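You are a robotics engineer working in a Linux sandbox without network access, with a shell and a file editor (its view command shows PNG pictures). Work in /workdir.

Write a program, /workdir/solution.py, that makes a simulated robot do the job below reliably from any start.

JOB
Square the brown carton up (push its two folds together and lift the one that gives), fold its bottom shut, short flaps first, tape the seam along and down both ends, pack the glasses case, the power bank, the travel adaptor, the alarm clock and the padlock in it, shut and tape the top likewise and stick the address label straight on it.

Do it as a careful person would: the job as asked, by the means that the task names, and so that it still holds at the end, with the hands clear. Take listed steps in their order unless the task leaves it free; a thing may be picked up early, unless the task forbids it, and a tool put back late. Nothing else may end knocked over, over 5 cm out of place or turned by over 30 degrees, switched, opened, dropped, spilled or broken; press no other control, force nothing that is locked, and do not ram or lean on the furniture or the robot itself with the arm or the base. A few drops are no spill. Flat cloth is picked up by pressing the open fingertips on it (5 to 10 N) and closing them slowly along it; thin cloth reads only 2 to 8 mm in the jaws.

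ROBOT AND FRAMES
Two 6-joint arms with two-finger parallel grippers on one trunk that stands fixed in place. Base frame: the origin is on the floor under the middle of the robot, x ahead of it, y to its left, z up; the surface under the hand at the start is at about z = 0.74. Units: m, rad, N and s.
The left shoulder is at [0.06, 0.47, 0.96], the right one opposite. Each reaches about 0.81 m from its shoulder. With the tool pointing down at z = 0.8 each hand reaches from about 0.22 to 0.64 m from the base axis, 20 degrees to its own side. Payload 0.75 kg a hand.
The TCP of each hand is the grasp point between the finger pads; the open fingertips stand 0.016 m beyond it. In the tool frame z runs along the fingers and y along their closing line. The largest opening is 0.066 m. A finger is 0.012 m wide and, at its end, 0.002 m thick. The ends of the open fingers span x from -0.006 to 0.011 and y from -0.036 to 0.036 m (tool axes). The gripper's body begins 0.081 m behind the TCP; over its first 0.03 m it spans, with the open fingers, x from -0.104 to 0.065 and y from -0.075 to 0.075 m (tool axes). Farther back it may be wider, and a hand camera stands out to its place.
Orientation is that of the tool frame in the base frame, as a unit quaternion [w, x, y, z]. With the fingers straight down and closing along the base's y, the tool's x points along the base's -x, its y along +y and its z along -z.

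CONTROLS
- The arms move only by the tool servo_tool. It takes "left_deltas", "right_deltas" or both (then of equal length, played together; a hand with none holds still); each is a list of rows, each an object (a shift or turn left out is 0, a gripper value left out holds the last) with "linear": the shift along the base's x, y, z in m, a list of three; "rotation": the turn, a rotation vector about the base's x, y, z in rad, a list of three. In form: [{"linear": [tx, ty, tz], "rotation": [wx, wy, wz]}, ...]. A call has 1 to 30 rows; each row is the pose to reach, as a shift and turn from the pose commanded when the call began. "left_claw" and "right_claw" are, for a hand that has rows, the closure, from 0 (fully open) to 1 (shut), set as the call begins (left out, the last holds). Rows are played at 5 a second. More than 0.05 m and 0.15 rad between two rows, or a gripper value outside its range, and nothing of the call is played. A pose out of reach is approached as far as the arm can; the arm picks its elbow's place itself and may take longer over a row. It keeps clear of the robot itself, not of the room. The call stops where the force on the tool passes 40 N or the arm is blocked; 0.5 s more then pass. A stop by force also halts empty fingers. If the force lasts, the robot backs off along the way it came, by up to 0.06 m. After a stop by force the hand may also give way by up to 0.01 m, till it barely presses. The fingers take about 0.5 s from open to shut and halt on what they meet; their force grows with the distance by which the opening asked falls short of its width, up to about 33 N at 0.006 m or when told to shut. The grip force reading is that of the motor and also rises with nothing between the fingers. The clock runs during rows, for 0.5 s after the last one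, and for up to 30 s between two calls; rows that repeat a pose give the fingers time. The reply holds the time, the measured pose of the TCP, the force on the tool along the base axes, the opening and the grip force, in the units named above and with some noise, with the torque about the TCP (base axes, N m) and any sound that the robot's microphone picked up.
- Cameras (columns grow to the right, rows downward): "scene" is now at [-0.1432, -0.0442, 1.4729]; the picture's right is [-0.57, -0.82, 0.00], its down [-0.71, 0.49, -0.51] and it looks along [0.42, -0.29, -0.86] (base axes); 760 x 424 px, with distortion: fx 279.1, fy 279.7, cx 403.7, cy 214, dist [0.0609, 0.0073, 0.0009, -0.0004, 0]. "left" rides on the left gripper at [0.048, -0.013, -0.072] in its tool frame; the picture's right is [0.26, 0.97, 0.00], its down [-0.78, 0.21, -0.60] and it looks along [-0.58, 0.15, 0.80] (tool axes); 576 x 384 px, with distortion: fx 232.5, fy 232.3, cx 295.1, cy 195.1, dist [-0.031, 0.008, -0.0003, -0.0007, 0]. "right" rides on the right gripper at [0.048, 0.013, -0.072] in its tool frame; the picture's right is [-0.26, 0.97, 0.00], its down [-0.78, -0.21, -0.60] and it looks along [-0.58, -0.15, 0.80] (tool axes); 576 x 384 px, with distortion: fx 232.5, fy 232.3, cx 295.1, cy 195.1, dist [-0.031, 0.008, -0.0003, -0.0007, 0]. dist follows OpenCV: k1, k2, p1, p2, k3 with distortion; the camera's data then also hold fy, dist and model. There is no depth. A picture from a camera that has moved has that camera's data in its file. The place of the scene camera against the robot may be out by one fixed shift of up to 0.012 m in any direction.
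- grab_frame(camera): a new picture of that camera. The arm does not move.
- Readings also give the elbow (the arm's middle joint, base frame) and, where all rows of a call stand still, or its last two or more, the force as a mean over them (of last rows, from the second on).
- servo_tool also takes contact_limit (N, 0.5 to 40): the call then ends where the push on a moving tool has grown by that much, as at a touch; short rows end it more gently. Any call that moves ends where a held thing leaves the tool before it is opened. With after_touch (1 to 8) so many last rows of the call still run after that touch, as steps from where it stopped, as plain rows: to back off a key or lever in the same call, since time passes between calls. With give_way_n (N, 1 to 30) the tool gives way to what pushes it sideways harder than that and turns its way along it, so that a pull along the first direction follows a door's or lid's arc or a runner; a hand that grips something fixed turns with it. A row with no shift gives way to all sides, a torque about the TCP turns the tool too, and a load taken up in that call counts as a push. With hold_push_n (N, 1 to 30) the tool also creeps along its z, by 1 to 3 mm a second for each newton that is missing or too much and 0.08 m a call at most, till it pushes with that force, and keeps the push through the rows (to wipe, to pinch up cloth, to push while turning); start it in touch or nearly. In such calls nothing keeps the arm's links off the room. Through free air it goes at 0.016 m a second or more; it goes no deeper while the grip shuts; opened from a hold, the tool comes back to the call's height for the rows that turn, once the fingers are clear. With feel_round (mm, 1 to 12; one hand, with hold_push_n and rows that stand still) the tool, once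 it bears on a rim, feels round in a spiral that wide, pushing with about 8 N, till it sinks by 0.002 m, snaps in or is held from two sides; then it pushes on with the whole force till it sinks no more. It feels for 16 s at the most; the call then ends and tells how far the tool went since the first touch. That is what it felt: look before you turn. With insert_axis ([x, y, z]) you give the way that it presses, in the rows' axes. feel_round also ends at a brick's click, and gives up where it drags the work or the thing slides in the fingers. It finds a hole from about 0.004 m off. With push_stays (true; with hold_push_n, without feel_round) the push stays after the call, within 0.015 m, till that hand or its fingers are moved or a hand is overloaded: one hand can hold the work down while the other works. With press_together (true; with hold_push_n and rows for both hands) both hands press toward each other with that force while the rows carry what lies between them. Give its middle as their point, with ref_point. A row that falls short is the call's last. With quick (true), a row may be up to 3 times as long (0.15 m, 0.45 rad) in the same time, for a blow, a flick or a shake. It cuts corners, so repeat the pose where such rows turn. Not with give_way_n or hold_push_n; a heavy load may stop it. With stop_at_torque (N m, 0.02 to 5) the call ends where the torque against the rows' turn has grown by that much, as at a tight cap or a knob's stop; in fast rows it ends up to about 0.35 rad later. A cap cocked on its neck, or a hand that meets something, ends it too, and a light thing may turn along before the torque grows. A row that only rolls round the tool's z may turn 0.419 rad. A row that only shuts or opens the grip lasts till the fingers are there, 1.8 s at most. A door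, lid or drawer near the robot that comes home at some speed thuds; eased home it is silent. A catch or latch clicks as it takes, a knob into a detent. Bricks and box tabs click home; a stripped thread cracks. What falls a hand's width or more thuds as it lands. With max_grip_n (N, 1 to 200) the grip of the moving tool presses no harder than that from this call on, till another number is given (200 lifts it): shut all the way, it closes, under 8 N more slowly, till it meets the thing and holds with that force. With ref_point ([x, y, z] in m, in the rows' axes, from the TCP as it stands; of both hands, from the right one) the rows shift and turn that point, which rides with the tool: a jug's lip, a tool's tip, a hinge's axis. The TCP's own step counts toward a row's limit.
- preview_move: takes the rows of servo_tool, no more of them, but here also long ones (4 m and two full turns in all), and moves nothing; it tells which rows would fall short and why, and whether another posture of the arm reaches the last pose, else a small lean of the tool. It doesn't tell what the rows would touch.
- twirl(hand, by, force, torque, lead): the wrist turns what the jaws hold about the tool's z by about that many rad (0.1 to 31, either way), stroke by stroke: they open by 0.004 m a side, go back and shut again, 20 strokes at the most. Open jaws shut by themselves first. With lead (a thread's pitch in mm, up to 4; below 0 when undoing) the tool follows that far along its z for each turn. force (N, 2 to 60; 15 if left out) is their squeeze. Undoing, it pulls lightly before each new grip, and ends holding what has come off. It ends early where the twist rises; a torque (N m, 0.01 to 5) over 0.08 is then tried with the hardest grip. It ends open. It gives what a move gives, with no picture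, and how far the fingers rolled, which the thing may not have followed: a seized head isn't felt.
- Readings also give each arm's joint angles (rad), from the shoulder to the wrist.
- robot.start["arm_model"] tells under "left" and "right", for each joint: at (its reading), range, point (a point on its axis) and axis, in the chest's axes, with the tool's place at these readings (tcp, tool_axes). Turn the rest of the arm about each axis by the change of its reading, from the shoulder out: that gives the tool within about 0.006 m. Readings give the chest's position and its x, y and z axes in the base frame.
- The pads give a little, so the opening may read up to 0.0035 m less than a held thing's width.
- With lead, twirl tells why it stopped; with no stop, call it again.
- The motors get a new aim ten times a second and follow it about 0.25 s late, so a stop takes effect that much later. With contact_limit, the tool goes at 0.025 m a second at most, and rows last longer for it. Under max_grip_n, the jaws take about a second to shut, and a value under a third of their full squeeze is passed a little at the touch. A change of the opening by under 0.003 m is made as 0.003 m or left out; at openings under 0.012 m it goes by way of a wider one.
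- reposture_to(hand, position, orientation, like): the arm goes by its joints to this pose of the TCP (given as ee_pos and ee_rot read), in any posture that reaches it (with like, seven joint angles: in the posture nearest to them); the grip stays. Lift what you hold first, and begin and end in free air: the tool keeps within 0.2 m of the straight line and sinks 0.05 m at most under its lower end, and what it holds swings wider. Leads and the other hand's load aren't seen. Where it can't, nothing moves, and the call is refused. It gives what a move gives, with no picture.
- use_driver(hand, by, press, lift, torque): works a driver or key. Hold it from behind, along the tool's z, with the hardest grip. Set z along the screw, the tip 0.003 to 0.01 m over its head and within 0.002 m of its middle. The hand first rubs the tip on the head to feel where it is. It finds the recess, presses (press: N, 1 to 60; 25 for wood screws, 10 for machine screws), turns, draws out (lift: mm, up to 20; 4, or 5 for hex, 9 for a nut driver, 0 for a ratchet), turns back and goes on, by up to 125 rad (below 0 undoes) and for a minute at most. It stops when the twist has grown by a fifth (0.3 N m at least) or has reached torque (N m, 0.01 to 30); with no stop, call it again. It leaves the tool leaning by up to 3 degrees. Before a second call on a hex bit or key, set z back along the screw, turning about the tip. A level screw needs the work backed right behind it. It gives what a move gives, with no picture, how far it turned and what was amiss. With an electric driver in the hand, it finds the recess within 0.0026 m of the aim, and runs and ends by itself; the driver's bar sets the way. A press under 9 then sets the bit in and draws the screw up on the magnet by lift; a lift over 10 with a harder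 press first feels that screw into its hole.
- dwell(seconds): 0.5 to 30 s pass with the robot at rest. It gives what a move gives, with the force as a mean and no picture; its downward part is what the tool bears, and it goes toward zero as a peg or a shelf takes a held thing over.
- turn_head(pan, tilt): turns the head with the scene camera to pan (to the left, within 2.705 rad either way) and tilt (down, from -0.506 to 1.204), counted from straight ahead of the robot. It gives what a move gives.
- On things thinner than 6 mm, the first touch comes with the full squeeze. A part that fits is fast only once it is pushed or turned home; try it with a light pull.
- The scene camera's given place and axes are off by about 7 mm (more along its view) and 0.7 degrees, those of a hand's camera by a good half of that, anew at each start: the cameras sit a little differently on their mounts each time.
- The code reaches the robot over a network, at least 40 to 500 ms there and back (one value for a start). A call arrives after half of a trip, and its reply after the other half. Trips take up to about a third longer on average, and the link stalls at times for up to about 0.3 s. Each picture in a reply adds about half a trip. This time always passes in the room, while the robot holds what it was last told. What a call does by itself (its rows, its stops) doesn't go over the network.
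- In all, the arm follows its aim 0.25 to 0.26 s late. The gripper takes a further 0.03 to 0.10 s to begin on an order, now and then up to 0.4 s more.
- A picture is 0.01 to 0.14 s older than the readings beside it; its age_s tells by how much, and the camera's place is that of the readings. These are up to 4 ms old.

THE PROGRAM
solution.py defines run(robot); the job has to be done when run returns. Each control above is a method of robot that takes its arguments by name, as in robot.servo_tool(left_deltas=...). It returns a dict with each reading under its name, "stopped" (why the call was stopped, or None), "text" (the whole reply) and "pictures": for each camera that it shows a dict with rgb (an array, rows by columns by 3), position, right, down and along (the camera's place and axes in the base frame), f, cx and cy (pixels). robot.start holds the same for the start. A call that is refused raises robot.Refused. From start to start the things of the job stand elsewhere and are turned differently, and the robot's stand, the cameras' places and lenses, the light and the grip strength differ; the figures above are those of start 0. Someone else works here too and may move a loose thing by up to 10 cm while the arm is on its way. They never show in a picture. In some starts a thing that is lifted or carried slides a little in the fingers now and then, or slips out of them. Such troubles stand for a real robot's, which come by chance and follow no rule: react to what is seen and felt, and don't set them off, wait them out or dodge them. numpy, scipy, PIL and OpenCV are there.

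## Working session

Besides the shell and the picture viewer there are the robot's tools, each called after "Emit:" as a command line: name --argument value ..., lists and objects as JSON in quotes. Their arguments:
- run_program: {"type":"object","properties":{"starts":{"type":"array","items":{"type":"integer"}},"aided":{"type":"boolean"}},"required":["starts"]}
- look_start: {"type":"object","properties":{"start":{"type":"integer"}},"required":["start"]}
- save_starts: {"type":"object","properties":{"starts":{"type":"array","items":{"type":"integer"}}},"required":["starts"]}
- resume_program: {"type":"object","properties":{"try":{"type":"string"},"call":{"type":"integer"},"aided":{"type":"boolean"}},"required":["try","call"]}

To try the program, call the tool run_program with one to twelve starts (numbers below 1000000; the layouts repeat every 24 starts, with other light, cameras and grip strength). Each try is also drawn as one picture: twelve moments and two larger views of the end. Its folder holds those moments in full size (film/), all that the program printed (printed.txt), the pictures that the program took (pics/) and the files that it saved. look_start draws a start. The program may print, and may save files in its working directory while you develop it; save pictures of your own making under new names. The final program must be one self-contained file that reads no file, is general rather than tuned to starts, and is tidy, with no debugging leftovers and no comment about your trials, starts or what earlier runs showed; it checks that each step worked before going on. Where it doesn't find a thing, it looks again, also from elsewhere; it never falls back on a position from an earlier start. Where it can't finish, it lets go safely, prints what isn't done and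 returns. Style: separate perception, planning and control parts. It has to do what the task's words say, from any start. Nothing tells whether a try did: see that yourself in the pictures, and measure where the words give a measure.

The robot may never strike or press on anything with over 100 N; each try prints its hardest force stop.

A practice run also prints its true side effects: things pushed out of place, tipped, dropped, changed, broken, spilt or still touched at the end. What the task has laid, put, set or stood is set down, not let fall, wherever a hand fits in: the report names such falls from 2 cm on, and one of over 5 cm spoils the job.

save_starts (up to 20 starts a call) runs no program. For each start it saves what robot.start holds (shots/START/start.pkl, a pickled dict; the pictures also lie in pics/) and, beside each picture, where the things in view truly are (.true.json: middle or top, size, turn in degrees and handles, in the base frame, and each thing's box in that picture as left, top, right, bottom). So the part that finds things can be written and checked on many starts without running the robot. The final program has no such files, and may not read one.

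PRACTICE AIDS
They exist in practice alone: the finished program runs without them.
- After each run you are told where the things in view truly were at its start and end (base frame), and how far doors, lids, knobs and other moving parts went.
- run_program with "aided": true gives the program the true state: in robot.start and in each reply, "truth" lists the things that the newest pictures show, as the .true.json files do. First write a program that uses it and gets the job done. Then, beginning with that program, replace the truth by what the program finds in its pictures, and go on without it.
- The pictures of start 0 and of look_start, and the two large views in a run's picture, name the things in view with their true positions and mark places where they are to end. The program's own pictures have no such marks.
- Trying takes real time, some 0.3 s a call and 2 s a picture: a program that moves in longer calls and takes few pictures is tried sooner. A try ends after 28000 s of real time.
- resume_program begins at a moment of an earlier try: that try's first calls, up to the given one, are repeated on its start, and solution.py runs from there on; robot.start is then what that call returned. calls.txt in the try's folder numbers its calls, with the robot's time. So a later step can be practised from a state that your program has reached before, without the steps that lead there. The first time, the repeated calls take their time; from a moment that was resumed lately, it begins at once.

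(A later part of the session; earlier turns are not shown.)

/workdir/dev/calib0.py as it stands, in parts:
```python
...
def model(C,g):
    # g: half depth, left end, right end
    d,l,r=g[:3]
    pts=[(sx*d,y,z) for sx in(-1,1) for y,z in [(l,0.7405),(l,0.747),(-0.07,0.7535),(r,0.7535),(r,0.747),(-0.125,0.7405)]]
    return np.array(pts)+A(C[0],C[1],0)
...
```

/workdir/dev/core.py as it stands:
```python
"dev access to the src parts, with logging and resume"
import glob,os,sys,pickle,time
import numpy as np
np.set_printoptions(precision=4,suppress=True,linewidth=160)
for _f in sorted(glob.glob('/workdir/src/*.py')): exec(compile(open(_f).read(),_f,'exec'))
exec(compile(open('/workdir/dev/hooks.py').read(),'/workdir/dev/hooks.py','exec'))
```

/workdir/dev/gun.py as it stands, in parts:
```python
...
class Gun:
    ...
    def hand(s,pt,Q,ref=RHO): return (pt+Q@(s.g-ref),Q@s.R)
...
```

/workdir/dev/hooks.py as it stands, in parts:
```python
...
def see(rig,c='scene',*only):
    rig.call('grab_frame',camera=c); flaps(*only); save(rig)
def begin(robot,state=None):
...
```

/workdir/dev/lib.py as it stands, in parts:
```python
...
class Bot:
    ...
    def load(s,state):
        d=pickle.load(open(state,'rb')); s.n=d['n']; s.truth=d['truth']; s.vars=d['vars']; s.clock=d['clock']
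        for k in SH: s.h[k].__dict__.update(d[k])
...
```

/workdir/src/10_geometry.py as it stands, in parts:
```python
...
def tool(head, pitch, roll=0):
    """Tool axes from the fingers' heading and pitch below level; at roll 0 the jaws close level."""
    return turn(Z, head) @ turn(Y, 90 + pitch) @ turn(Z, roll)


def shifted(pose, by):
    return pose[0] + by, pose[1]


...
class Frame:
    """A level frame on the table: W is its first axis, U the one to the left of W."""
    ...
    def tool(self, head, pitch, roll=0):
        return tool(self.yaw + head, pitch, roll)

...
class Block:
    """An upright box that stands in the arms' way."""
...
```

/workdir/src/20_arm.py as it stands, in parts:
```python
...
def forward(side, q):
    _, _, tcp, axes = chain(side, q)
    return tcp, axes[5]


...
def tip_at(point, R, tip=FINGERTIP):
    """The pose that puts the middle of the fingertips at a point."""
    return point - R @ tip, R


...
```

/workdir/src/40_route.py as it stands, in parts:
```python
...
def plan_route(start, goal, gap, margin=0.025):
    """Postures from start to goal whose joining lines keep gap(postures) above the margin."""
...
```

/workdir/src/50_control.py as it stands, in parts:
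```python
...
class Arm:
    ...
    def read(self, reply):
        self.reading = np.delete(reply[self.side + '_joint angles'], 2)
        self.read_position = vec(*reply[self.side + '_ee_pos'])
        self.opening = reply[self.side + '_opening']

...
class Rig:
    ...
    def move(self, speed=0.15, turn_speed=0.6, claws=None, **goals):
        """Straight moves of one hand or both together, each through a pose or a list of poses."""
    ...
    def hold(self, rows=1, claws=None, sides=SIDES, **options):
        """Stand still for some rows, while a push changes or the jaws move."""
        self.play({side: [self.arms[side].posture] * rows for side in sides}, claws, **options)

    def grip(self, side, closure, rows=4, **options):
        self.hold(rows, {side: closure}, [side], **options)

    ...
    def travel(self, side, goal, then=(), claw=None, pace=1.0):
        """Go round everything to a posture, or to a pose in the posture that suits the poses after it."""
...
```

View /workdir/tmp/v.png

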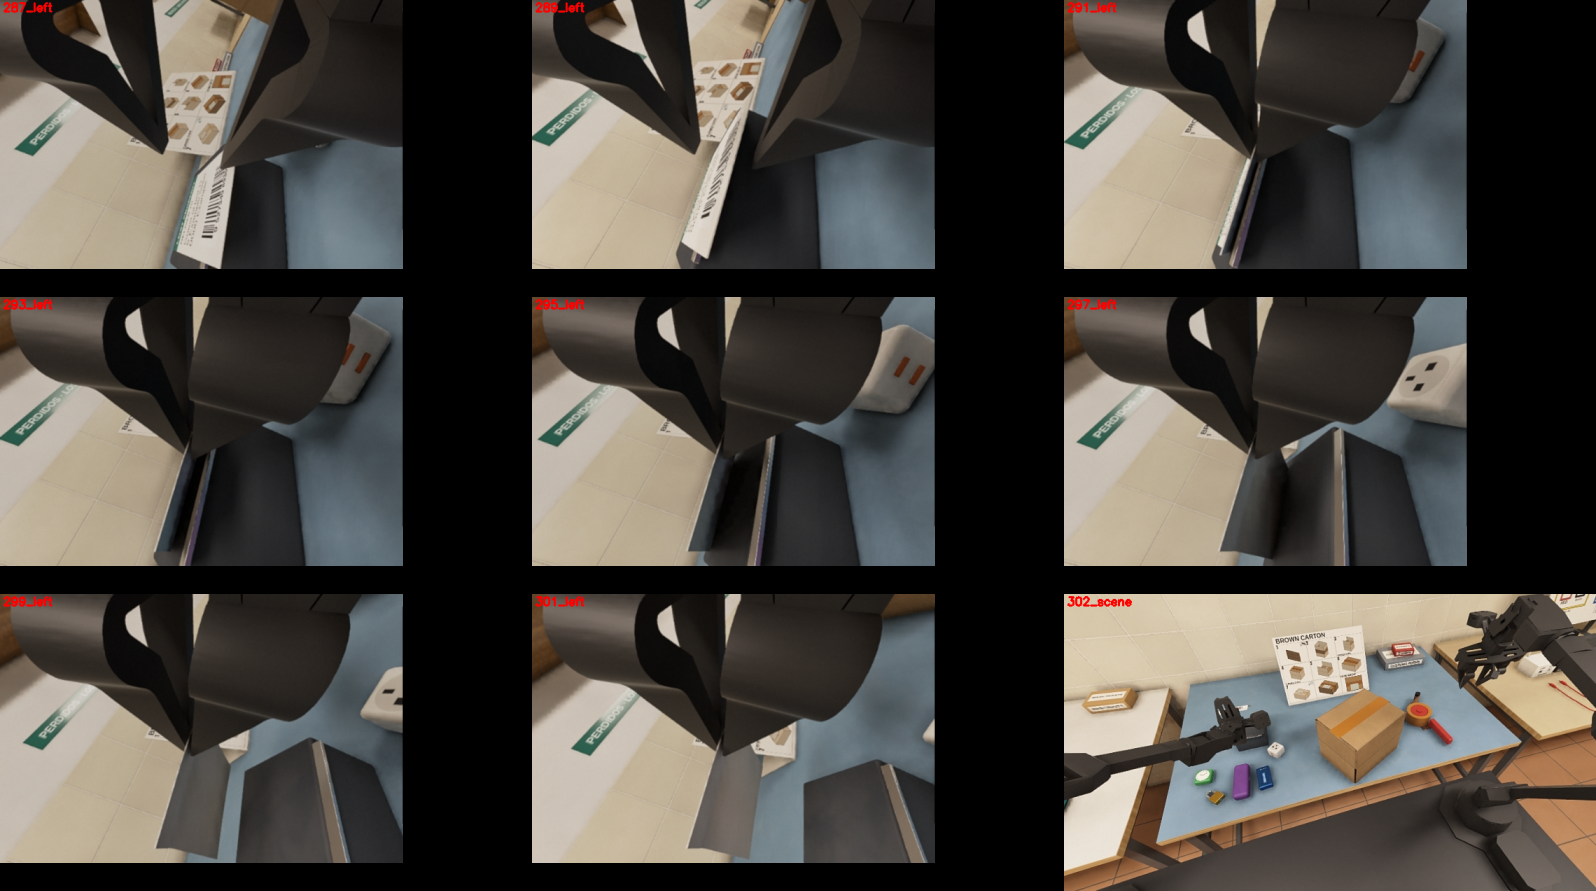

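```bash
cd /workdir && sed -i "s/Q2=spin(d\['rotation'\])/Q2=spin(d.get('rotation',ZERO))/" dev/dry
cat > solution.py <<'E'
import sys; sys.path.insert(0,'/workdir/dev')
from core import *
def run(robot):
    r=begin(robot,(85,302)); L,R=r.left,r.right
    box=Frame(0.454,-0.247,27); top=0.9365
    def H(u,z,pitch): return tip_at(box.at(0,u,top+z),box.tool(-90,pitch,90))
    r.move(left=shifted(L.aim,vec(-0.08,0,0.1)))
    r.travel('right',tip_at(box.at(-0.13,0.0,top+0.07),box.tool(20,40,0)),claw=0)
    r.move(left=H(0.03,0.125,20),speed=0.1); see(r,'right','label')
    for u,z,p in ((0.025,0.08,20),(0.032,0.055,24),(0.04,0.03,32),(0.046,0.006,42)):
        r.move(left=H(u,z,p),speed=0.03); see(r,'right','label')
    r.grip('left',0.88,5); see(r,'right','label')
    for u,z in ((0.06,0.008),(0.08,0.01),(0.12,0.03)):
        r.move(left=H(u,z,42),speed=0.03); see(r,'right','label')
    see(r,'scene','label')
E
dev/dry
```

```text
Traceback (most recent call last):
  File "/workdir/dev/dry", line 30, in <module>
    t=time.time(); runpy.run_path('/workdir/solution.py')['run'](R()); sys.stderr.write(f'dry ok, robot time {T[0]:.0f} s, cpu {time.time()-t:.1f} s\n')
                   ~~~~~~~~~~~~~~~~~~~~~~~~~~~~~~~~~~~~~~~~~~~~~^^^^^
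  File "/workdir/solution.py", line 9, in run
    r.move(left=H(0.03,0.125,20),speed=0.1); see(r,'right','label')
    ~~~~~~^^^^^^^^^^^^^^^^^^^^^^^^^^^^^^^^^
  File "/workdir/src/50_control.py", line 149, in move
    raise Trouble(f'the {side} arm cannot follow a move')
core.Trouble: the left arm cannot follow a move
```

Emit:
resume_program --try "085_start14" --call 302 --aided true

```text
start 14: the program crashed; ended at 454 s after 2 calls; force stops 0; side effects: post label is still touched; picture: runs/086_start14/film.png
truly, at the start (base frame, m): brown carton middle [0.497, -0.145, 0.742], turned -90.0 degrees; glasses case middle [0.437, 0.213, 0.757], turned -2.0 degrees; brown carton inside top [0.455, -0.145, 0.841], turned -90.0 degrees; power bank middle [0.427, 0.128, 0.751], turned 3.0 degrees; travel adaptor middle [0.559, 0.03, 0.759], turned -88.0 degrees; alarm clock middle [0.487, 0.043, 0.752], turned -95.0 degrees; padlock middle [0.41, 0.307, 0.749], turned -45.0 degrees; address label middle [0.63, 0.168, 0.815], turned -90.0 degrees; brown carton left bottom flap middle [0.403, -0.117, 0.749], turned to 0.0 degrees (shut 90.0, open 0.0); brown carton front bottom flap middle [0.399, -0.145, 0.742], turned to 0.0 degrees (shut 90.0, open 0.0); label feeder middle [0.648, 0.168, 0.777], turned -90.0 degrees; brown carton left wall middle [0.497, -0.117, 0.749], turned to 2.0 degrees (shut 90.0, open 0.0); brown carton back bottom flap middle [0.399, -0.34, 0.752], turned to 0.0 degrees (shut 90.0, open 0.0); brown carton right bottom flap middle [0.403, -0.368, 0.745], turned to -0.0 degrees (shut 90.0, open 0.0)
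truly, at the end (base frame, m): brown carton middle [0.366, -0.292, 0.886], turned -63.0 degrees; glasses case middle [0.437, 0.213, 0.757], turned -2.0 degrees; brown carton inside top [0.454, -0.247, 0.929], turned -63.0 degrees; power bank middle [0.432, 0.134, 0.751], turned 4.0 degrees; travel adaptor middle [0.545, 0.079, 0.759], turned -137.0 degrees; alarm clock middle [0.5, 0.343, 0.752], turned -95.0 degrees; padlock middle [0.41, 0.307, 0.749], turned -45.0 degrees; address label middle [0.538, 0.171, 1.035], turned -90.0 degrees; brown carton front bottom flap middle [0.41, -0.27, 0.935], turned to 90.1 degrees (shut 90.0, open 0.0); brown carton right bottom flap middle [0.49, -0.316, 0.931], turned to 89.9 degrees (shut 90.0, open 0.0); brown carton left bottom flap middle [0.419, -0.178, 0.931], turned to 89.9 degrees (shut 90.0, open 0.0); brown carton back bottom flap middle [0.499, -0.224, 0.935], turned to 90.1 degrees (shut 90.0, open 0.0); brown carton right wall middle [0.512, -0.36, 0.886], turned to 90.0 degrees (shut 90.0, open 0.0); brown carton front top flap middle [0.367, -0.292, 0.789], turned to 1.6 degrees (shut 90.0, open 0.0); brown carton left wall middle [0.396, -0.134, 0.886], turned to 90.0 degrees (shut 90.0, open 0.0); brown carton back wall middle [0.543, -0.202, 0.886], turned to 90.0 degrees (shut 90.0, open 0.0)
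truly, parts that move: brown carton left bottom flap turns from 90 (shut) to 0 (open) degrees: 0 at the start, 0 to 89.9 on the way, 89.9 at the end; brown carton front bottom flap turns from 90 (shut) to 0 (open) degrees: 0 at the start, 0 to 90.1 on the way, 90.1 at the end; brown carton left wall turns from 90 (shut) to 0 (open) degrees: 2 at the start, 2 to 90 on the way, 90 at the end; brown carton back bottom flap turns from 90 (shut) to 0 (open) degrees: 0 at the start, 0 to 90.1 on the way, 90.1 at the end; brown carton right bottom flap turns from 90 (shut) to 0 (open) degrees: -0 at the start, -0 to 89.9 on the way, 89.9 at the end; brown carton back wall turns from 90 (shut) to 0 (open) degrees: 90 at the start, 90 to 90 on the way, 90 at the end; brown carton left top flap turns from 90 (shut) to 0 (open) degrees: -0 at the start, -0 to -0 on the way, -0 at the end; brown carton right wall turns from 90 (shut) to 0 (open) degrees: 90 at the start, 90 to 90 on the way, 90 at the end
Traceback (most recent call last):
  File "solution.py", line 9, in run
    r.move(left=H(0.03,0.125,20),speed=0.1); see(r,'right','label')
    ~~~~~~^^^^^^^^^^^^^^^^^^^^^^^^^^^^^^^^^
  File "/workdir/src/50_control.py", line 149, in move
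    raise Trouble(f'the {side} arm cannot follow a move')
core.Trouble: the left arm cannot follow a move
```

```bash
cd /workdir; dev/res 45 3 0.7 | sed 's/T back.*| //' | cut -c1-250
```

```text
/workdir/runs/086_start14/
[303 t=451] l p=[0.487 0.164 1.071] e=[0 0 1] re=[0 0 0] f=[8 -9 -2] op=0.0003
[304 t=454] r p=[0.331 -0.314 1.02] e=[0 -1 1] re=[0 0 0] f=[6 1 2] op=0.066
  File "solution.py", line 9, in run
    r.move(left=H(0.03,0.125,20),speed=0.1); see(r,'right','label')
    ~~~~~~^^^^^^^^^^^^^^^^^^^^^^^^^^^^^^^^^
  File "/workdir/src/50_control.py", line 149, in move
    raise Trouble(f'the {side} arm cannot follow a move')
core.Trouble: the left arm cannot follow a moveTraceback (most recent call last):
  File "/workdir/dev/view.py", line 18, in <module>
    cv2.imwrite('/workdir/tmp/v.png',montage(ims,cols,sc)); print(run,len(ims))
                                     ~~~~~~~^^^^^^^^^^^^^
  File "/workdir/tmp/mont.py", line 4, in montage
    h=max(i.shape[0] for i in ims); w=max(i.shape[1] for i in ims)
ValueError: max() iterable argument is empty
```

View /workdir/tmp/v.png

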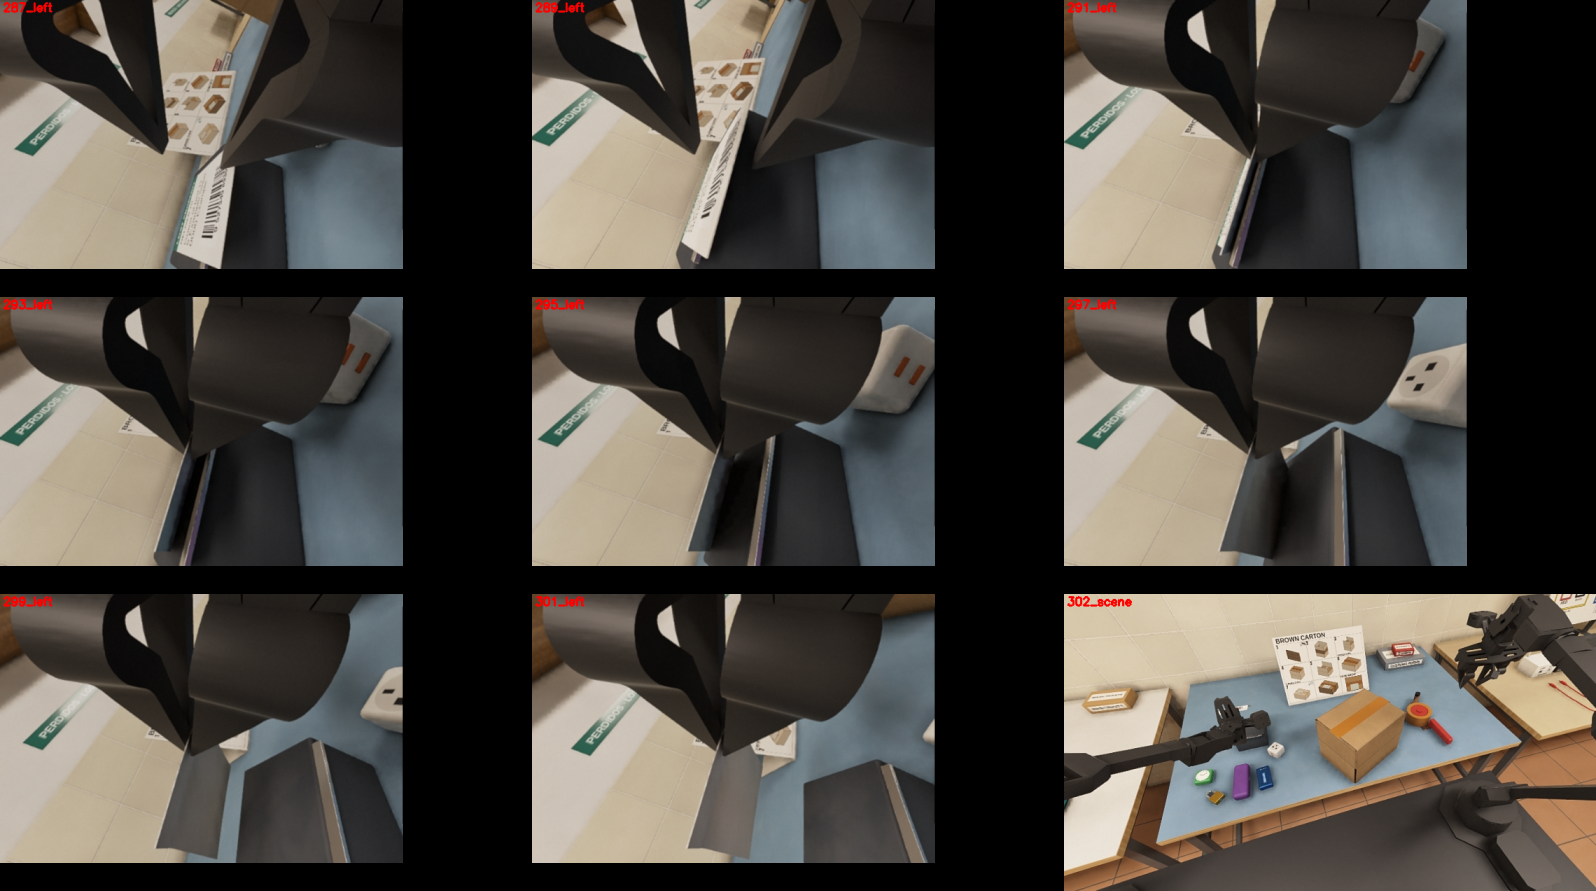

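```bash
cd /workdir && python3 - <<'E'
s=open('solution.py').read()
s=s.replace("box.at(0,u,top+z)","box.at(0,u+0.045,top+z)").replace("r.move(left=H(0.03,0.125,20),speed=0.1)","r.travel('left',H(0.03,0.125,15),then=[H(0.046,0.006,42)])").replace("(0.025,0.08,20)","(0.025,0.08,18)")
open('solution.py','w').write(s)
E
dev/dry
```

```text
dry ok, robot time 30 s, cpu 0.1 s
```

Emit:
resume_program --try "085_start14" --call 302 --aided true

```text
start 14: the program ran to its end; ended at 478 s after 21 calls; force stops 0; side effects: post label is still touched; picture: runs/087_start14/film.png
truly, at the start (base frame, m): brown carton middle [0.497, -0.145, 0.742], turned -90.0 degrees; glasses case middle [0.437, 0.213, 0.757], turned -2.0 degrees; brown carton inside top [0.455, -0.145, 0.841], turned -90.0 degrees; power bank middle [0.427, 0.128, 0.751], turned 3.0 degrees; travel adaptor middle [0.559, 0.03, 0.759], turned -88.0 degrees; alarm clock middle [0.487, 0.043, 0.752], turned -95.0 degrees; padlock middle [0.41, 0.307, 0.749], turned -45.0 degrees; address label middle [0.63, 0.168, 0.815], turned -90.0 degrees; brown carton left bottom flap middle [0.403, -0.117, 0.749], turned to 0.0 degrees (shut 90.0, open 0.0); brown carton front bottom flap middle [0.399, -0.145, 0.742], turned to 0.0 degrees (shut 90.0, open 0.0); label feeder middle [0.648, 0.168, 0.777], turned -90.0 degrees; brown carton left wall middle [0.497, -0.117, 0.749], turned to 2.0 degrees (shut 90.0, open 0.0); brown carton back bottom flap middle [0.399, -0.34, 0.752], turned to 0.0 degrees (shut 90.0, open 0.0); brown carton right bottom flap middle [0.403, -0.368, 0.745], turned to -0.0 degrees (shut 90.0, open 0.0)
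truly, at the end (base frame, m): brown carton middle [0.336, -0.282, 0.886], turned -38.0 degrees; glasses case middle [0.437, 0.213, 0.757], turned -2.0 degrees; brown carton inside top [0.397, -0.204, 0.929], turned -38.0 degrees; power bank middle [0.432, 0.134, 0.751], turned 4.0 degrees; travel adaptor middle [0.545, 0.079, 0.759], turned -137.0 degrees; alarm clock middle [0.5, 0.343, 0.752], turned -95.0 degrees; padlock middle [0.41, 0.307, 0.749], turned -45.0 degrees; address label middle [0.414, -0.126, 0.957], turned -141.0 degrees; brown carton left bottom flap middle [0.337, -0.156, 0.931], turned to 89.8 degrees (shut 90.0, open 0.0); brown carton back bottom flap middle [0.428, -0.165, 0.935], turned to 90.1 degrees (shut 90.0, open 0.0); brown carton front bottom flap middle [0.366, -0.243, 0.935], turned to 90.1 degrees (shut 90.0, open 0.0); brown carton left wall middle [0.298, -0.125, 0.886], turned to 90.0 degrees (shut 90.0, open 0.0); brown carton left top flap middle [0.298, -0.125, 0.793], turned to -0.0 degrees (shut 90.0, open 0.0); brown carton back top flap middle [0.459, -0.127, 0.789], turned to 0.2 degrees (shut 90.0, open 0.0); brown carton right wall middle [0.497, -0.283, 0.886], turned to 90.0 degrees (shut 90.0, open 0.0); brown carton front top flap middle [0.336, -0.282, 0.789], turned to 0.8 degrees (shut 90.0, open 0.0)
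truly, parts that move: brown carton left bottom flap turns from 90 (shut) to 0 (open) degrees: 0 at the start, 0 to 89.9 on the way, 89.8 at the end; brown carton front bottom flap turns from 90 (shut) to 0 (open) degrees: 0 at the start, 0 to 90.1 on the way, 90.1 at the end; brown carton left wall turns from 90 (shut) to 0 (open) degrees: 2 at the start, 2 to 90 on the way, 90 at the end; brown carton back bottom flap turns from 90 (shut) to 0 (open) degrees: 0 at the start, 0 to 90.1 on the way, 90.1 at the end; brown carton right bottom flap turns from 90 (shut) to 0 (open) degrees: -0 at the start, -0 to 89.9 on the way, 89.9 at the end; brown carton right wall turns from 90 (shut) to 0 (open) degrees: 90 at the start, 90 to 90 on the way, 90 at the end; brown carton left top flap turns from 90 (shut) to 0 (open) degrees: -0 at the start, -0 to -0 on the way, -0 at the end; brown carton front top flap turns from 90 (shut) to 0 (open) degrees: 1.6 at the start, 0.8 to 1.6 on the way, 0.8 at the end
```

```bash
cd /workdir; dev/res 45 4 0.65 | sed 's/T back.*| //' | cut -c1-250
```

```text
/workdir/runs/087_start14/
[303 t=451] l p=[0.487 0.164 1.071] e=[0 0 1] re=[0 0 0] f=[8 -9 -2] op=0.0003
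[304 t=454] r p=[0.331 -0.314 1.02] e=[0 -1 1] re=[0 0 0] f=[6 1 2] op=0.066
[305 t=457] l p=[0.409 -0.168 1.068] e=[-1 0 2] re=[0 0 0] f=[-10 12 -1] op=0.0003
 carton [0.337, -0.342, 0.886] yaw -50.0 tilt 90; label [0.444, -0.203, 1.036] yaw -152.0 tilt 41
[307 t=460] l p=[0.412 -0.173 1.026] e=[0 0 4] re=[-1 0 0] f=[-1 4 4] op=0.0003
 carton [0.337, -0.342, 0.886] yaw -50.0 tilt 90; label [0.447, -0.209, 0.994] yaw -152.0 tilt 38
[309 t=462] l p=[0.408 -0.167 1.001] e=[-1 0 3] re=[-1 0 0] f=[-6 11 0] op=0.0003
 carton [0.337, -0.342, 0.886] yaw -50.0 tilt 90; label [0.444, -0.205, 0.971] yaw -152.0 tilt 36
[311 t=465] l p=[0.407 -0.161 0.979] e=[1 0 4] re=[0 -1 0] f=[-11 18 -1] op=0.0003
 carton [0.337, -0.342, 0.886] yaw -50.0 tilt 90; label [0.445, -0.204, 0.96] yaw -152.0 tilt 22
[313 t=467] l p=[0.404 -0.158 0.959] e=[0 -1 6] re=[-1 -1 0] f=[-11 19 -1] op=0.0003
 carton [0.335, -0.34, 0.886] yaw -50.0 tilt 90; label [0.442, -0.202, 0.95] yaw -152.0 tilt 0
[315 t=470] l p=[0.405 -0.158 0.958] e=[1 -1 5] re=[0 0 0] f=[-10 20 -1] op=0.0087
 carton [0.335, -0.34, 0.886] yaw -50.0 tilt 90; label [0.442, -0.2, 0.948] yaw -153.0 tilt 0
[317 t=471] l p=[0.396 -0.145 0.953] e=[-1 -1 -2] re=[0 0 0] f=[14 -24 -1] op=0.0087
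 carton [0.337, -0.333, 0.886] yaw -47.0 tilt 90; label [0.437, -0.188, 0.945] yaw -150.0 tilt 0
[319 t=474] l p=[0.386 -0.128 0.956] e=[-3 -1 -2] re=[0 0 0] f=[11 -20 -1] op=0.0087
 carton [0.34, -0.319, 0.886] yaw -43.0 tilt 90; label [0.43, -0.167, 0.946] yaw -146.0 tilt 0
[321 t=476] l p=[0.369 -0.093 0.976] e=[-1 -2 -1] re=[0 0 0] f=[9 -17 -1] op=0.0087
 carton [0.336, -0.282, 0.886] yaw -38.0 tilt 90; label [0.414, -0.126, 0.957] yaw -141.0 tilt 16
 carton [0.336, -0.282, 0.886] yaw -38.0 tilt 90; label [0.414, -0.126, 0.957] yaw -141.0 tilt 16
/workdir/runs/087_start14 10
```

View /workdir/tmp/v.png

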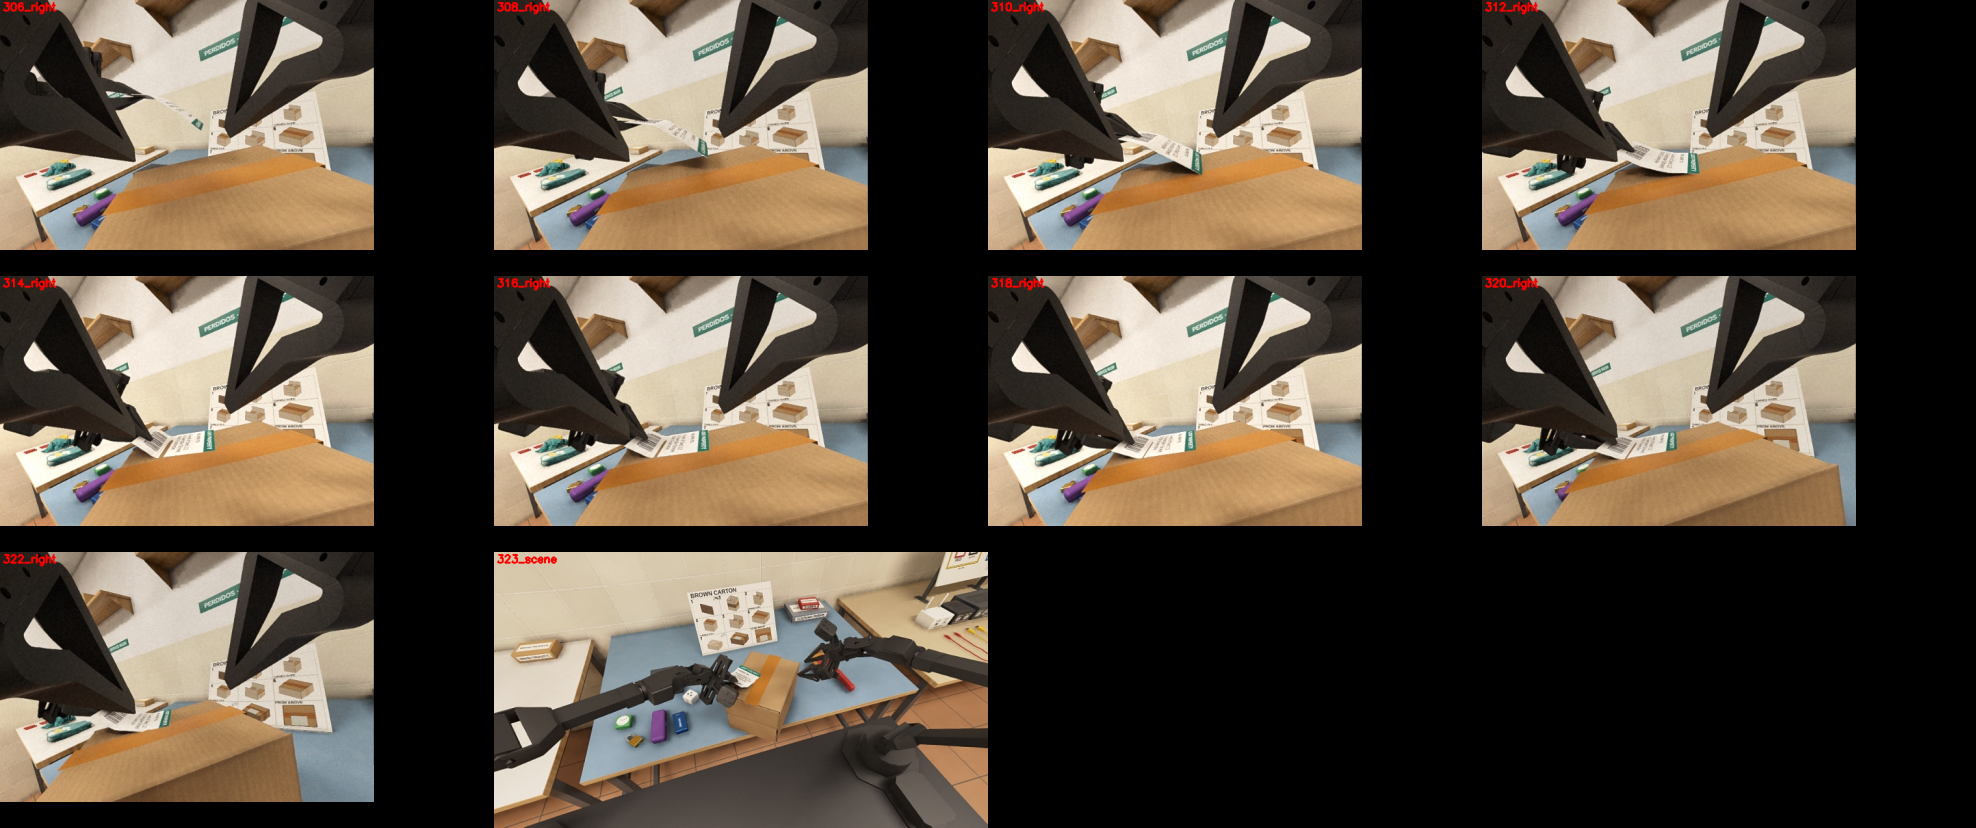

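```bash
cd /workdir && cat > /tmp/t.py <<'E'
import sys; sys.path.insert(0,'/workdir/dev')
from core import *
a=pickle.load(open('runs/087_start14/st/304.pk','rb'))[0]; b=pickle.load(open('runs/087_start14/st/305.pk','rb'))[0]
print(a.left.posture,b.left.posture)
route=plan_route(a.left.posture,b.left.posture,a.gap('left')); print(route)
for u,v in zip(route,route[1:]):
    for f in np.linspace(0,1,9):
        q=u+f*(v-u); p,R=forward('left',q); print(p,R[:,2],a.gap('left')(q))
E
python3 /tmp/t.py; sed -n 300,308p runs/087_start14/calls.txt | cut -c1-200
```

```text
[ 0.9096  0.1703  1.7881 -1.484   0.8533  0.2465] [ 1.0587  0.6903  1.0009  0.2728  0.147  -1.8514]
[[ 0.9096  0.1703  1.7881 -1.484   0.8533  0.2465]
 [ 1.0587  0.6903  1.0009  0.2728  0.147  -1.8514]]
[0.4878 0.1643 1.0704] [ 0.9511  0.     -0.309 ] [0.0913]
[0.4831 0.1248 1.0447] [ 0.8906 -0.088  -0.4461] [0.0867]
[0.474  0.0801 1.0257] [ 0.8139 -0.2036 -0.5442] [0.0819]
[0.4618 0.0324 1.0147] [ 0.7285 -0.3362 -0.5969] [0.0771]
[ 0.4484 -0.0158  1.0122] [ 0.6427 -0.4737 -0.6021] [0.0726]
[ 0.4351 -0.0618  1.0177] [ 0.5644 -0.6043 -0.5624] [0.0685]
[ 0.4235 -0.1036  1.0299] [ 0.5009 -0.7172 -0.4845] [0.065]
[ 0.4148 -0.1394  1.0467] [ 0.4577 -0.8043 -0.379 ] [0.062]
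[ 0.4096 -0.1681  1.0656] [ 0.4385 -0.8606 -0.2588] [0.0598]
300 448.6 s servo_tool
301 448.9 s grab_frame
302 449.4 s grab_frame
303 451.4 s servo_tool
304 454.0 s servo_tool
305 457.1 s servo_tool
306 457.4 s grab_frame
307 459.9 s servo_tool
308 460.3 s grab_frame
```

View /workdir/runs/087_start14/film.png

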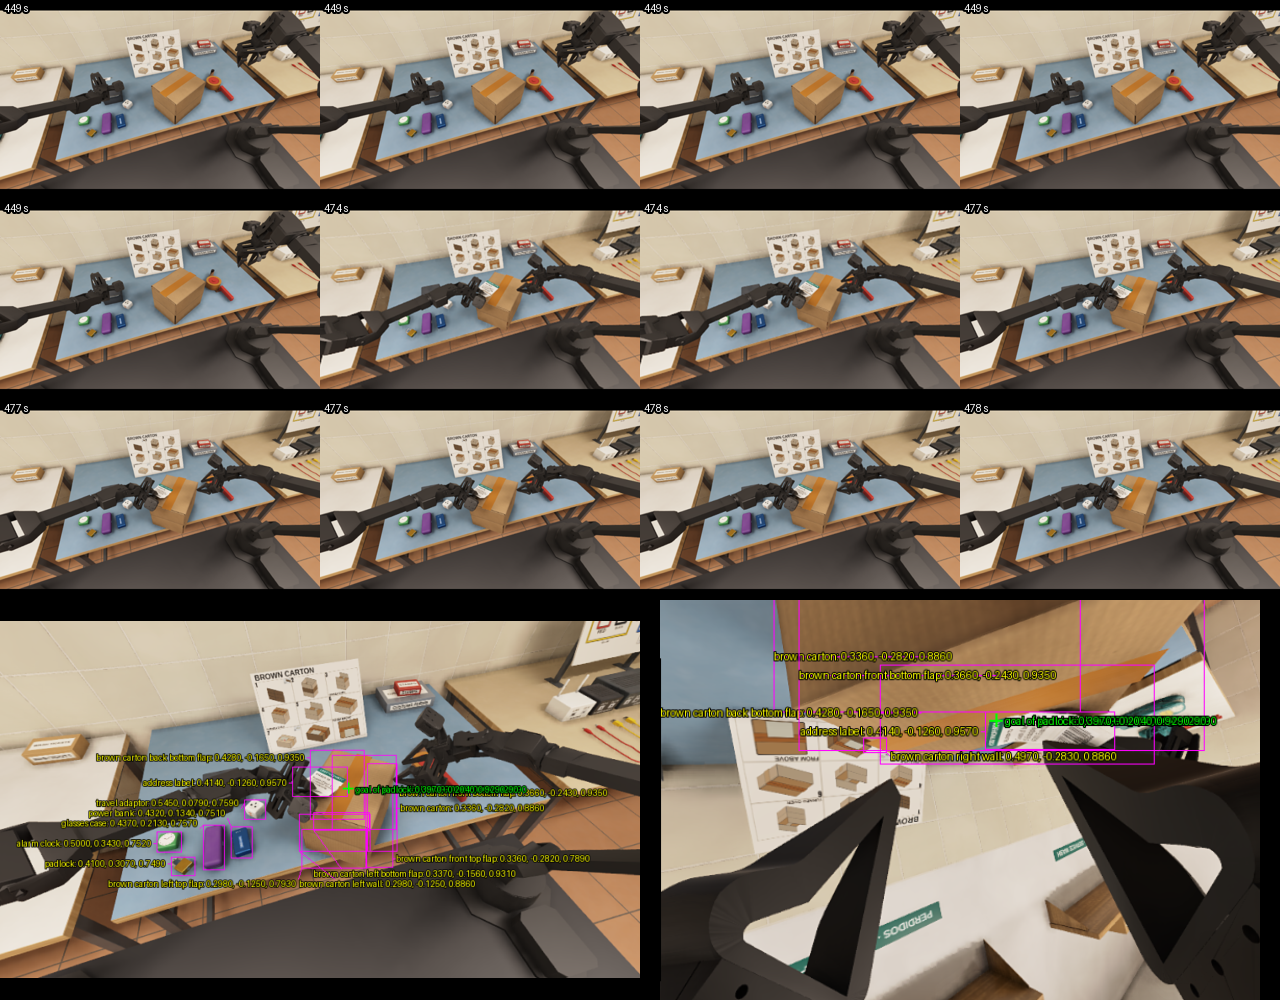

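```bash
cd /workdir
cat > solution.py <<'E'
import sys; sys.path.insert(0,'/workdir/dev')
from core import *
def run(robot):
    r=begin(robot,(87,314)); L,R=r.left,r.right
    lab=Frame(0.442,-0.202,27); top=0.9365; r.blocks['carton']=Block(Frame(0.412,-0.276,40),(-.102,.102),(-.13,.13),(0,0.938))
    def H(u,z,pitch): return tip_at(lab.at(0,u,top+z),lab.tool(-90,pitch,90))
    def P(u,z): return tip_at(lab.at(0,u,top+z),lab.tool(90,45,0))
    r.travel('right',P(-0.05,0.04),then=[P(0,0)],claw=0.3)
    r.move(right=P(-0.02,0.003),speed=0.05); R.push=-Z*6; r.move(right=P(-0.02,0.001),speed=0.01); see(r,'right','label')
    r.move(right=P(0.005,0.001),speed=0.02); see(r,'right','label'); R.push=-Z*10
    r.grip('left',0.88,5); r.hold()
    p=L.aim
    for u,z in ((0.01,0),(0.02,0),(0.03,0.0),(0.045,0.003),(0.07,0.02)):
        r.move(left=shifted(p,lab.U*u+Z*z),speed=0.02); see(r,'right','label')
    see(r,'scene','label')
E
dev/dry
```

```text
dry ok, robot time 26 s, cpu 0.0 s
```

Emit:
resume_program --try "087_start14" --call 314 --aided true

```text
start 14: the program ran to its end; ended at 491 s after 19 calls; force stops 0; side effects: post label is still touched; picture: runs/088_start14/film.png
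truly, at the start (base frame, m): brown carton middle [0.497, -0.145, 0.742], turned -90.0 degrees; glasses case middle [0.437, 0.213, 0.757], turned -2.0 degrees; brown carton inside top [0.455, -0.145, 0.841], turned -90.0 degrees; power bank middle [0.427, 0.128, 0.751], turned 3.0 degrees; travel adaptor middle [0.559, 0.03, 0.759], turned -88.0 degrees; alarm clock middle [0.487, 0.043, 0.752], turned -95.0 degrees; padlock middle [0.41, 0.307, 0.749], turned -45.0 degrees; address label middle [0.63, 0.168, 0.815], turned -90.0 degrees; brown carton left bottom flap middle [0.403, -0.117, 0.749], turned to 0.0 degrees (shut 90.0, open 0.0); brown carton front bottom flap middle [0.399, -0.145, 0.742], turned to 0.0 degrees (shut 90.0, open 0.0); label feeder middle [0.648, 0.168, 0.777], turned -90.0 degrees; brown carton left wall middle [0.497, -0.117, 0.749], turned to 2.0 degrees (shut 90.0, open 0.0); brown carton back bottom flap middle [0.399, -0.34, 0.752], turned to 0.0 degrees (shut 90.0, open 0.0); brown carton right bottom flap middle [0.403, -0.368, 0.745], turned to -0.0 degrees (shut 90.0, open 0.0)
truly, at the end (base frame, m): brown carton middle [0.335, -0.338, 0.887], turned -50.0 degrees; glasses case middle [0.437, 0.213, 0.757], turned -2.0 degrees; brown carton inside top [0.411, -0.274, 0.929], turned -50.0 degrees; power bank middle [0.432, 0.134, 0.751], turned 4.0 degrees; travel adaptor middle [0.545, 0.079, 0.759], turned -137.0 degrees; alarm clock middle [0.5, 0.343, 0.752], turned -95.0 degrees; padlock middle [0.41, 0.307, 0.749], turned -45.0 degrees; address label middle [0.439, -0.195, 0.937], turned -152.0 degrees; brown carton back bottom flap middle [0.449, -0.241, 0.935], turned to 90.1 degrees (shut 90.0, open 0.0);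 brown carton left bottom flap middle [0.36, -0.215, 0.931], turned to 89.8 degrees (shut 90.0, open 0.0); brown carton front bottom flap middle [0.373, -0.306, 0.935], turned to 90.0 degrees (shut 90.0, open 0.0); brown carton left wall middle [0.328, -0.177, 0.886], turned to 90.0 degrees (shut 90.0, open 0.0); brown carton back top flap middle [0.486, -0.21, 0.789], turned to 0.8 degrees (shut 90.0, open 0.0); brown carton left top flap middle [0.329, -0.177, 0.793], turned to -0.0 degrees (shut 90.0, open 0.0); brown carton front top flap middle [0.336, -0.338, 0.789], turned to 0.6 degrees (shut 90.0, open 0.0); red tape gun middle [0.516, -0.572, 0.769], turned 5.0 degrees
truly, parts that move: brown carton left bottom flap turns from 90 (shut) to 0 (open) degrees: 0 at the start, 0 to 89.9 on the way, 89.8 at the end; brown carton front bottom flap turns from 90 (shut) to 0 (open) degrees: 0 at the start, 0 to 90.1 on the way, 90 at the end; brown carton left wall turns from 90 (shut) to 0 (open) degrees: 2 at the start, 2 to 90 on the way, 90 at the end; brown carton back bottom flap turns from 90 (shut) to 0 (open) degrees: 0 at the start, 0 to 90.1 on the way, 90.1 at the end; brown carton right bottom flap turns from 90 (shut) to 0 (open) degrees: -0 at the start, -0 to 89.9 on the way, 89.9 at the end; brown carton right wall turns from 90 (shut) to 0 (open) degrees: 90 at the start, 90 to 90 on the way, 90 at the end; brown carton left top flap turns from 90 (shut) to 0 (open) degrees: -0 at the start, -0 to -0 on the way, -0 at the end; brown carton front top flap turns from 90 (shut) to 0 (open) degrees: 1.6 at the start, 0.5 to 1.6 on the way, 0.6 at the end
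```

```bash
cd /workdir && dev/res 45 4 0.65 | sed 's/T back.*| //' | cut -c1-250
```

```text
/workdir/runs/088_start14/
[315 t=470] r p=[0.468 -0.254 0.991] e=[-1 0 1] re=[0 0 0] f=[-11 -2 -1] op=0.0459
[316 t=472] r p=[0.455 -0.227 0.955] e=[0 1 1] re=[0 0 0] f=[0 0 4] op=0.0459
[317 t=473] r p=[0.456 -0.226 0.954] e=[1 1 3] re=[1 0 -1] f=[-2 -1 11] op=0.0459
 carton [0.335, -0.34, 0.886] yaw -50.0 tilt 90; label [0.443, -0.202, 0.95] yaw -152.0 tilt 0
[319 t=476] r p=[0.452 -0.219 0.954] e=[8 -14 3] re=[0 0 -2] f=[12 -1 6] op=0.0459
 carton [0.335, -0.34, 0.886] yaw -50.0 tilt 90; label [0.443, -0.202, 0.951] yaw -152.0 tilt 0
[321 t=478] l p=[0.404 -0.158 0.958] e=[0 -1 5] re=[0 0 0] f=[-7 15 -1] op=0.0087
[322 t=480] l p=[0.404 -0.158 0.958] e=[0 -1 5] re=[0 0 0] f=[-7 13 -1] op=0.0087
[322 t=480] r p=[0.45 -0.216 0.954] e=[6 -10 3] re=[0 0 -2] f=[12 -1 10] op=0.0456
[323 t=481] l p=[0.398 -0.149 0.951] e=[-1 -1 -2] re=[0 0 0] f=[12 -24 -1] op=0.0087
 carton [0.335, -0.338, 0.886] yaw -49.0 tilt 90; label [0.44, -0.196, 0.943] yaw -152.0 tilt 0
[325 t=483] l p=[0.393 -0.14 0.952] e=[-2 -1 -1] re=[0 0 0] f=[12 -22 -1] op=0.0087
 carton [0.335, -0.338, 0.886] yaw -50.0 tilt 90; label [0.44, -0.195, 0.94] yaw -152.0 tilt 0
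[327 t=485] l p=[0.388 -0.131 0.951] e=[-2 -1 -2] re=[0 0 0] f=[10 -20 0] op=0.0087
 carton [0.335, -0.338, 0.887] yaw -50.0 tilt 90; label [0.44, -0.195, 0.937] yaw -152.0 tilt 0
[329 t=487] l p=[0.382 -0.118 0.955] e=[-2 -1 -1] re=[0 0 0] f=[10 -18 -1] op=0.0087
 carton [0.335, -0.338, 0.887] yaw -50.0 tilt 90; label [0.44, -0.195, 0.937] yaw -152.0 tilt 0
[331 t=490] l p=[0.371 -0.096 0.973] e=[-1 -2 -1] re=[0 0 0] f=[9 -17 -2] op=0.0087
 carton [0.335, -0.338, 0.887] yaw -50.0 tilt 90; label [0.439, -0.195, 0.937] yaw -152.0 tilt 0
 carton [0.335, -0.338, 0.887] yaw -50.0 tilt 90; label [0.439, -0.195, 0.937] yaw -152.0 tilt 0
/workdir/runs/088_start14 8
```

View /workdir/tmp/v.png

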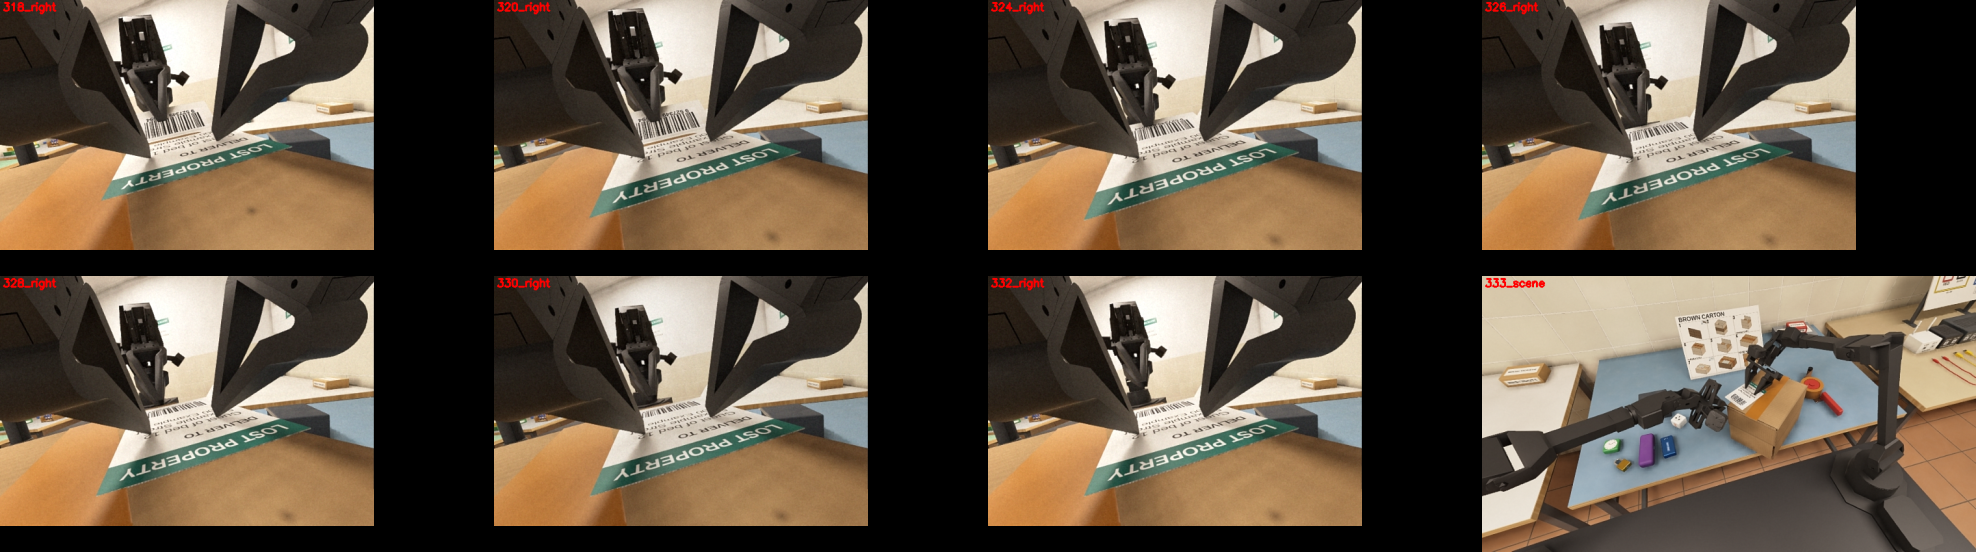

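```bash
cd /workdir
python3 - <<'E'
import cv2,numpy as np
a=cv2.imread('runs/087_start14/my/322_right.png'); a=cv2.rotate(a,cv2.ROTATE_180)[150:290,310:520]
b=cv2.imread('runs/087_start14/my/306_right.png'); b=cv2.rotate(b,cv2.ROTATE_180)[150:290,310:520]
c=cv2.imread('runs/083_start14/my/318_scene.png')[40:180,270:480]
cv2.imwrite('tmp/v.png',cv2.resize(np.hstack([a,c]),None,fx=3.5,fy=3.5,interpolation=cv2.INTER_CUBIC))
E
```

```text
(no output)
```

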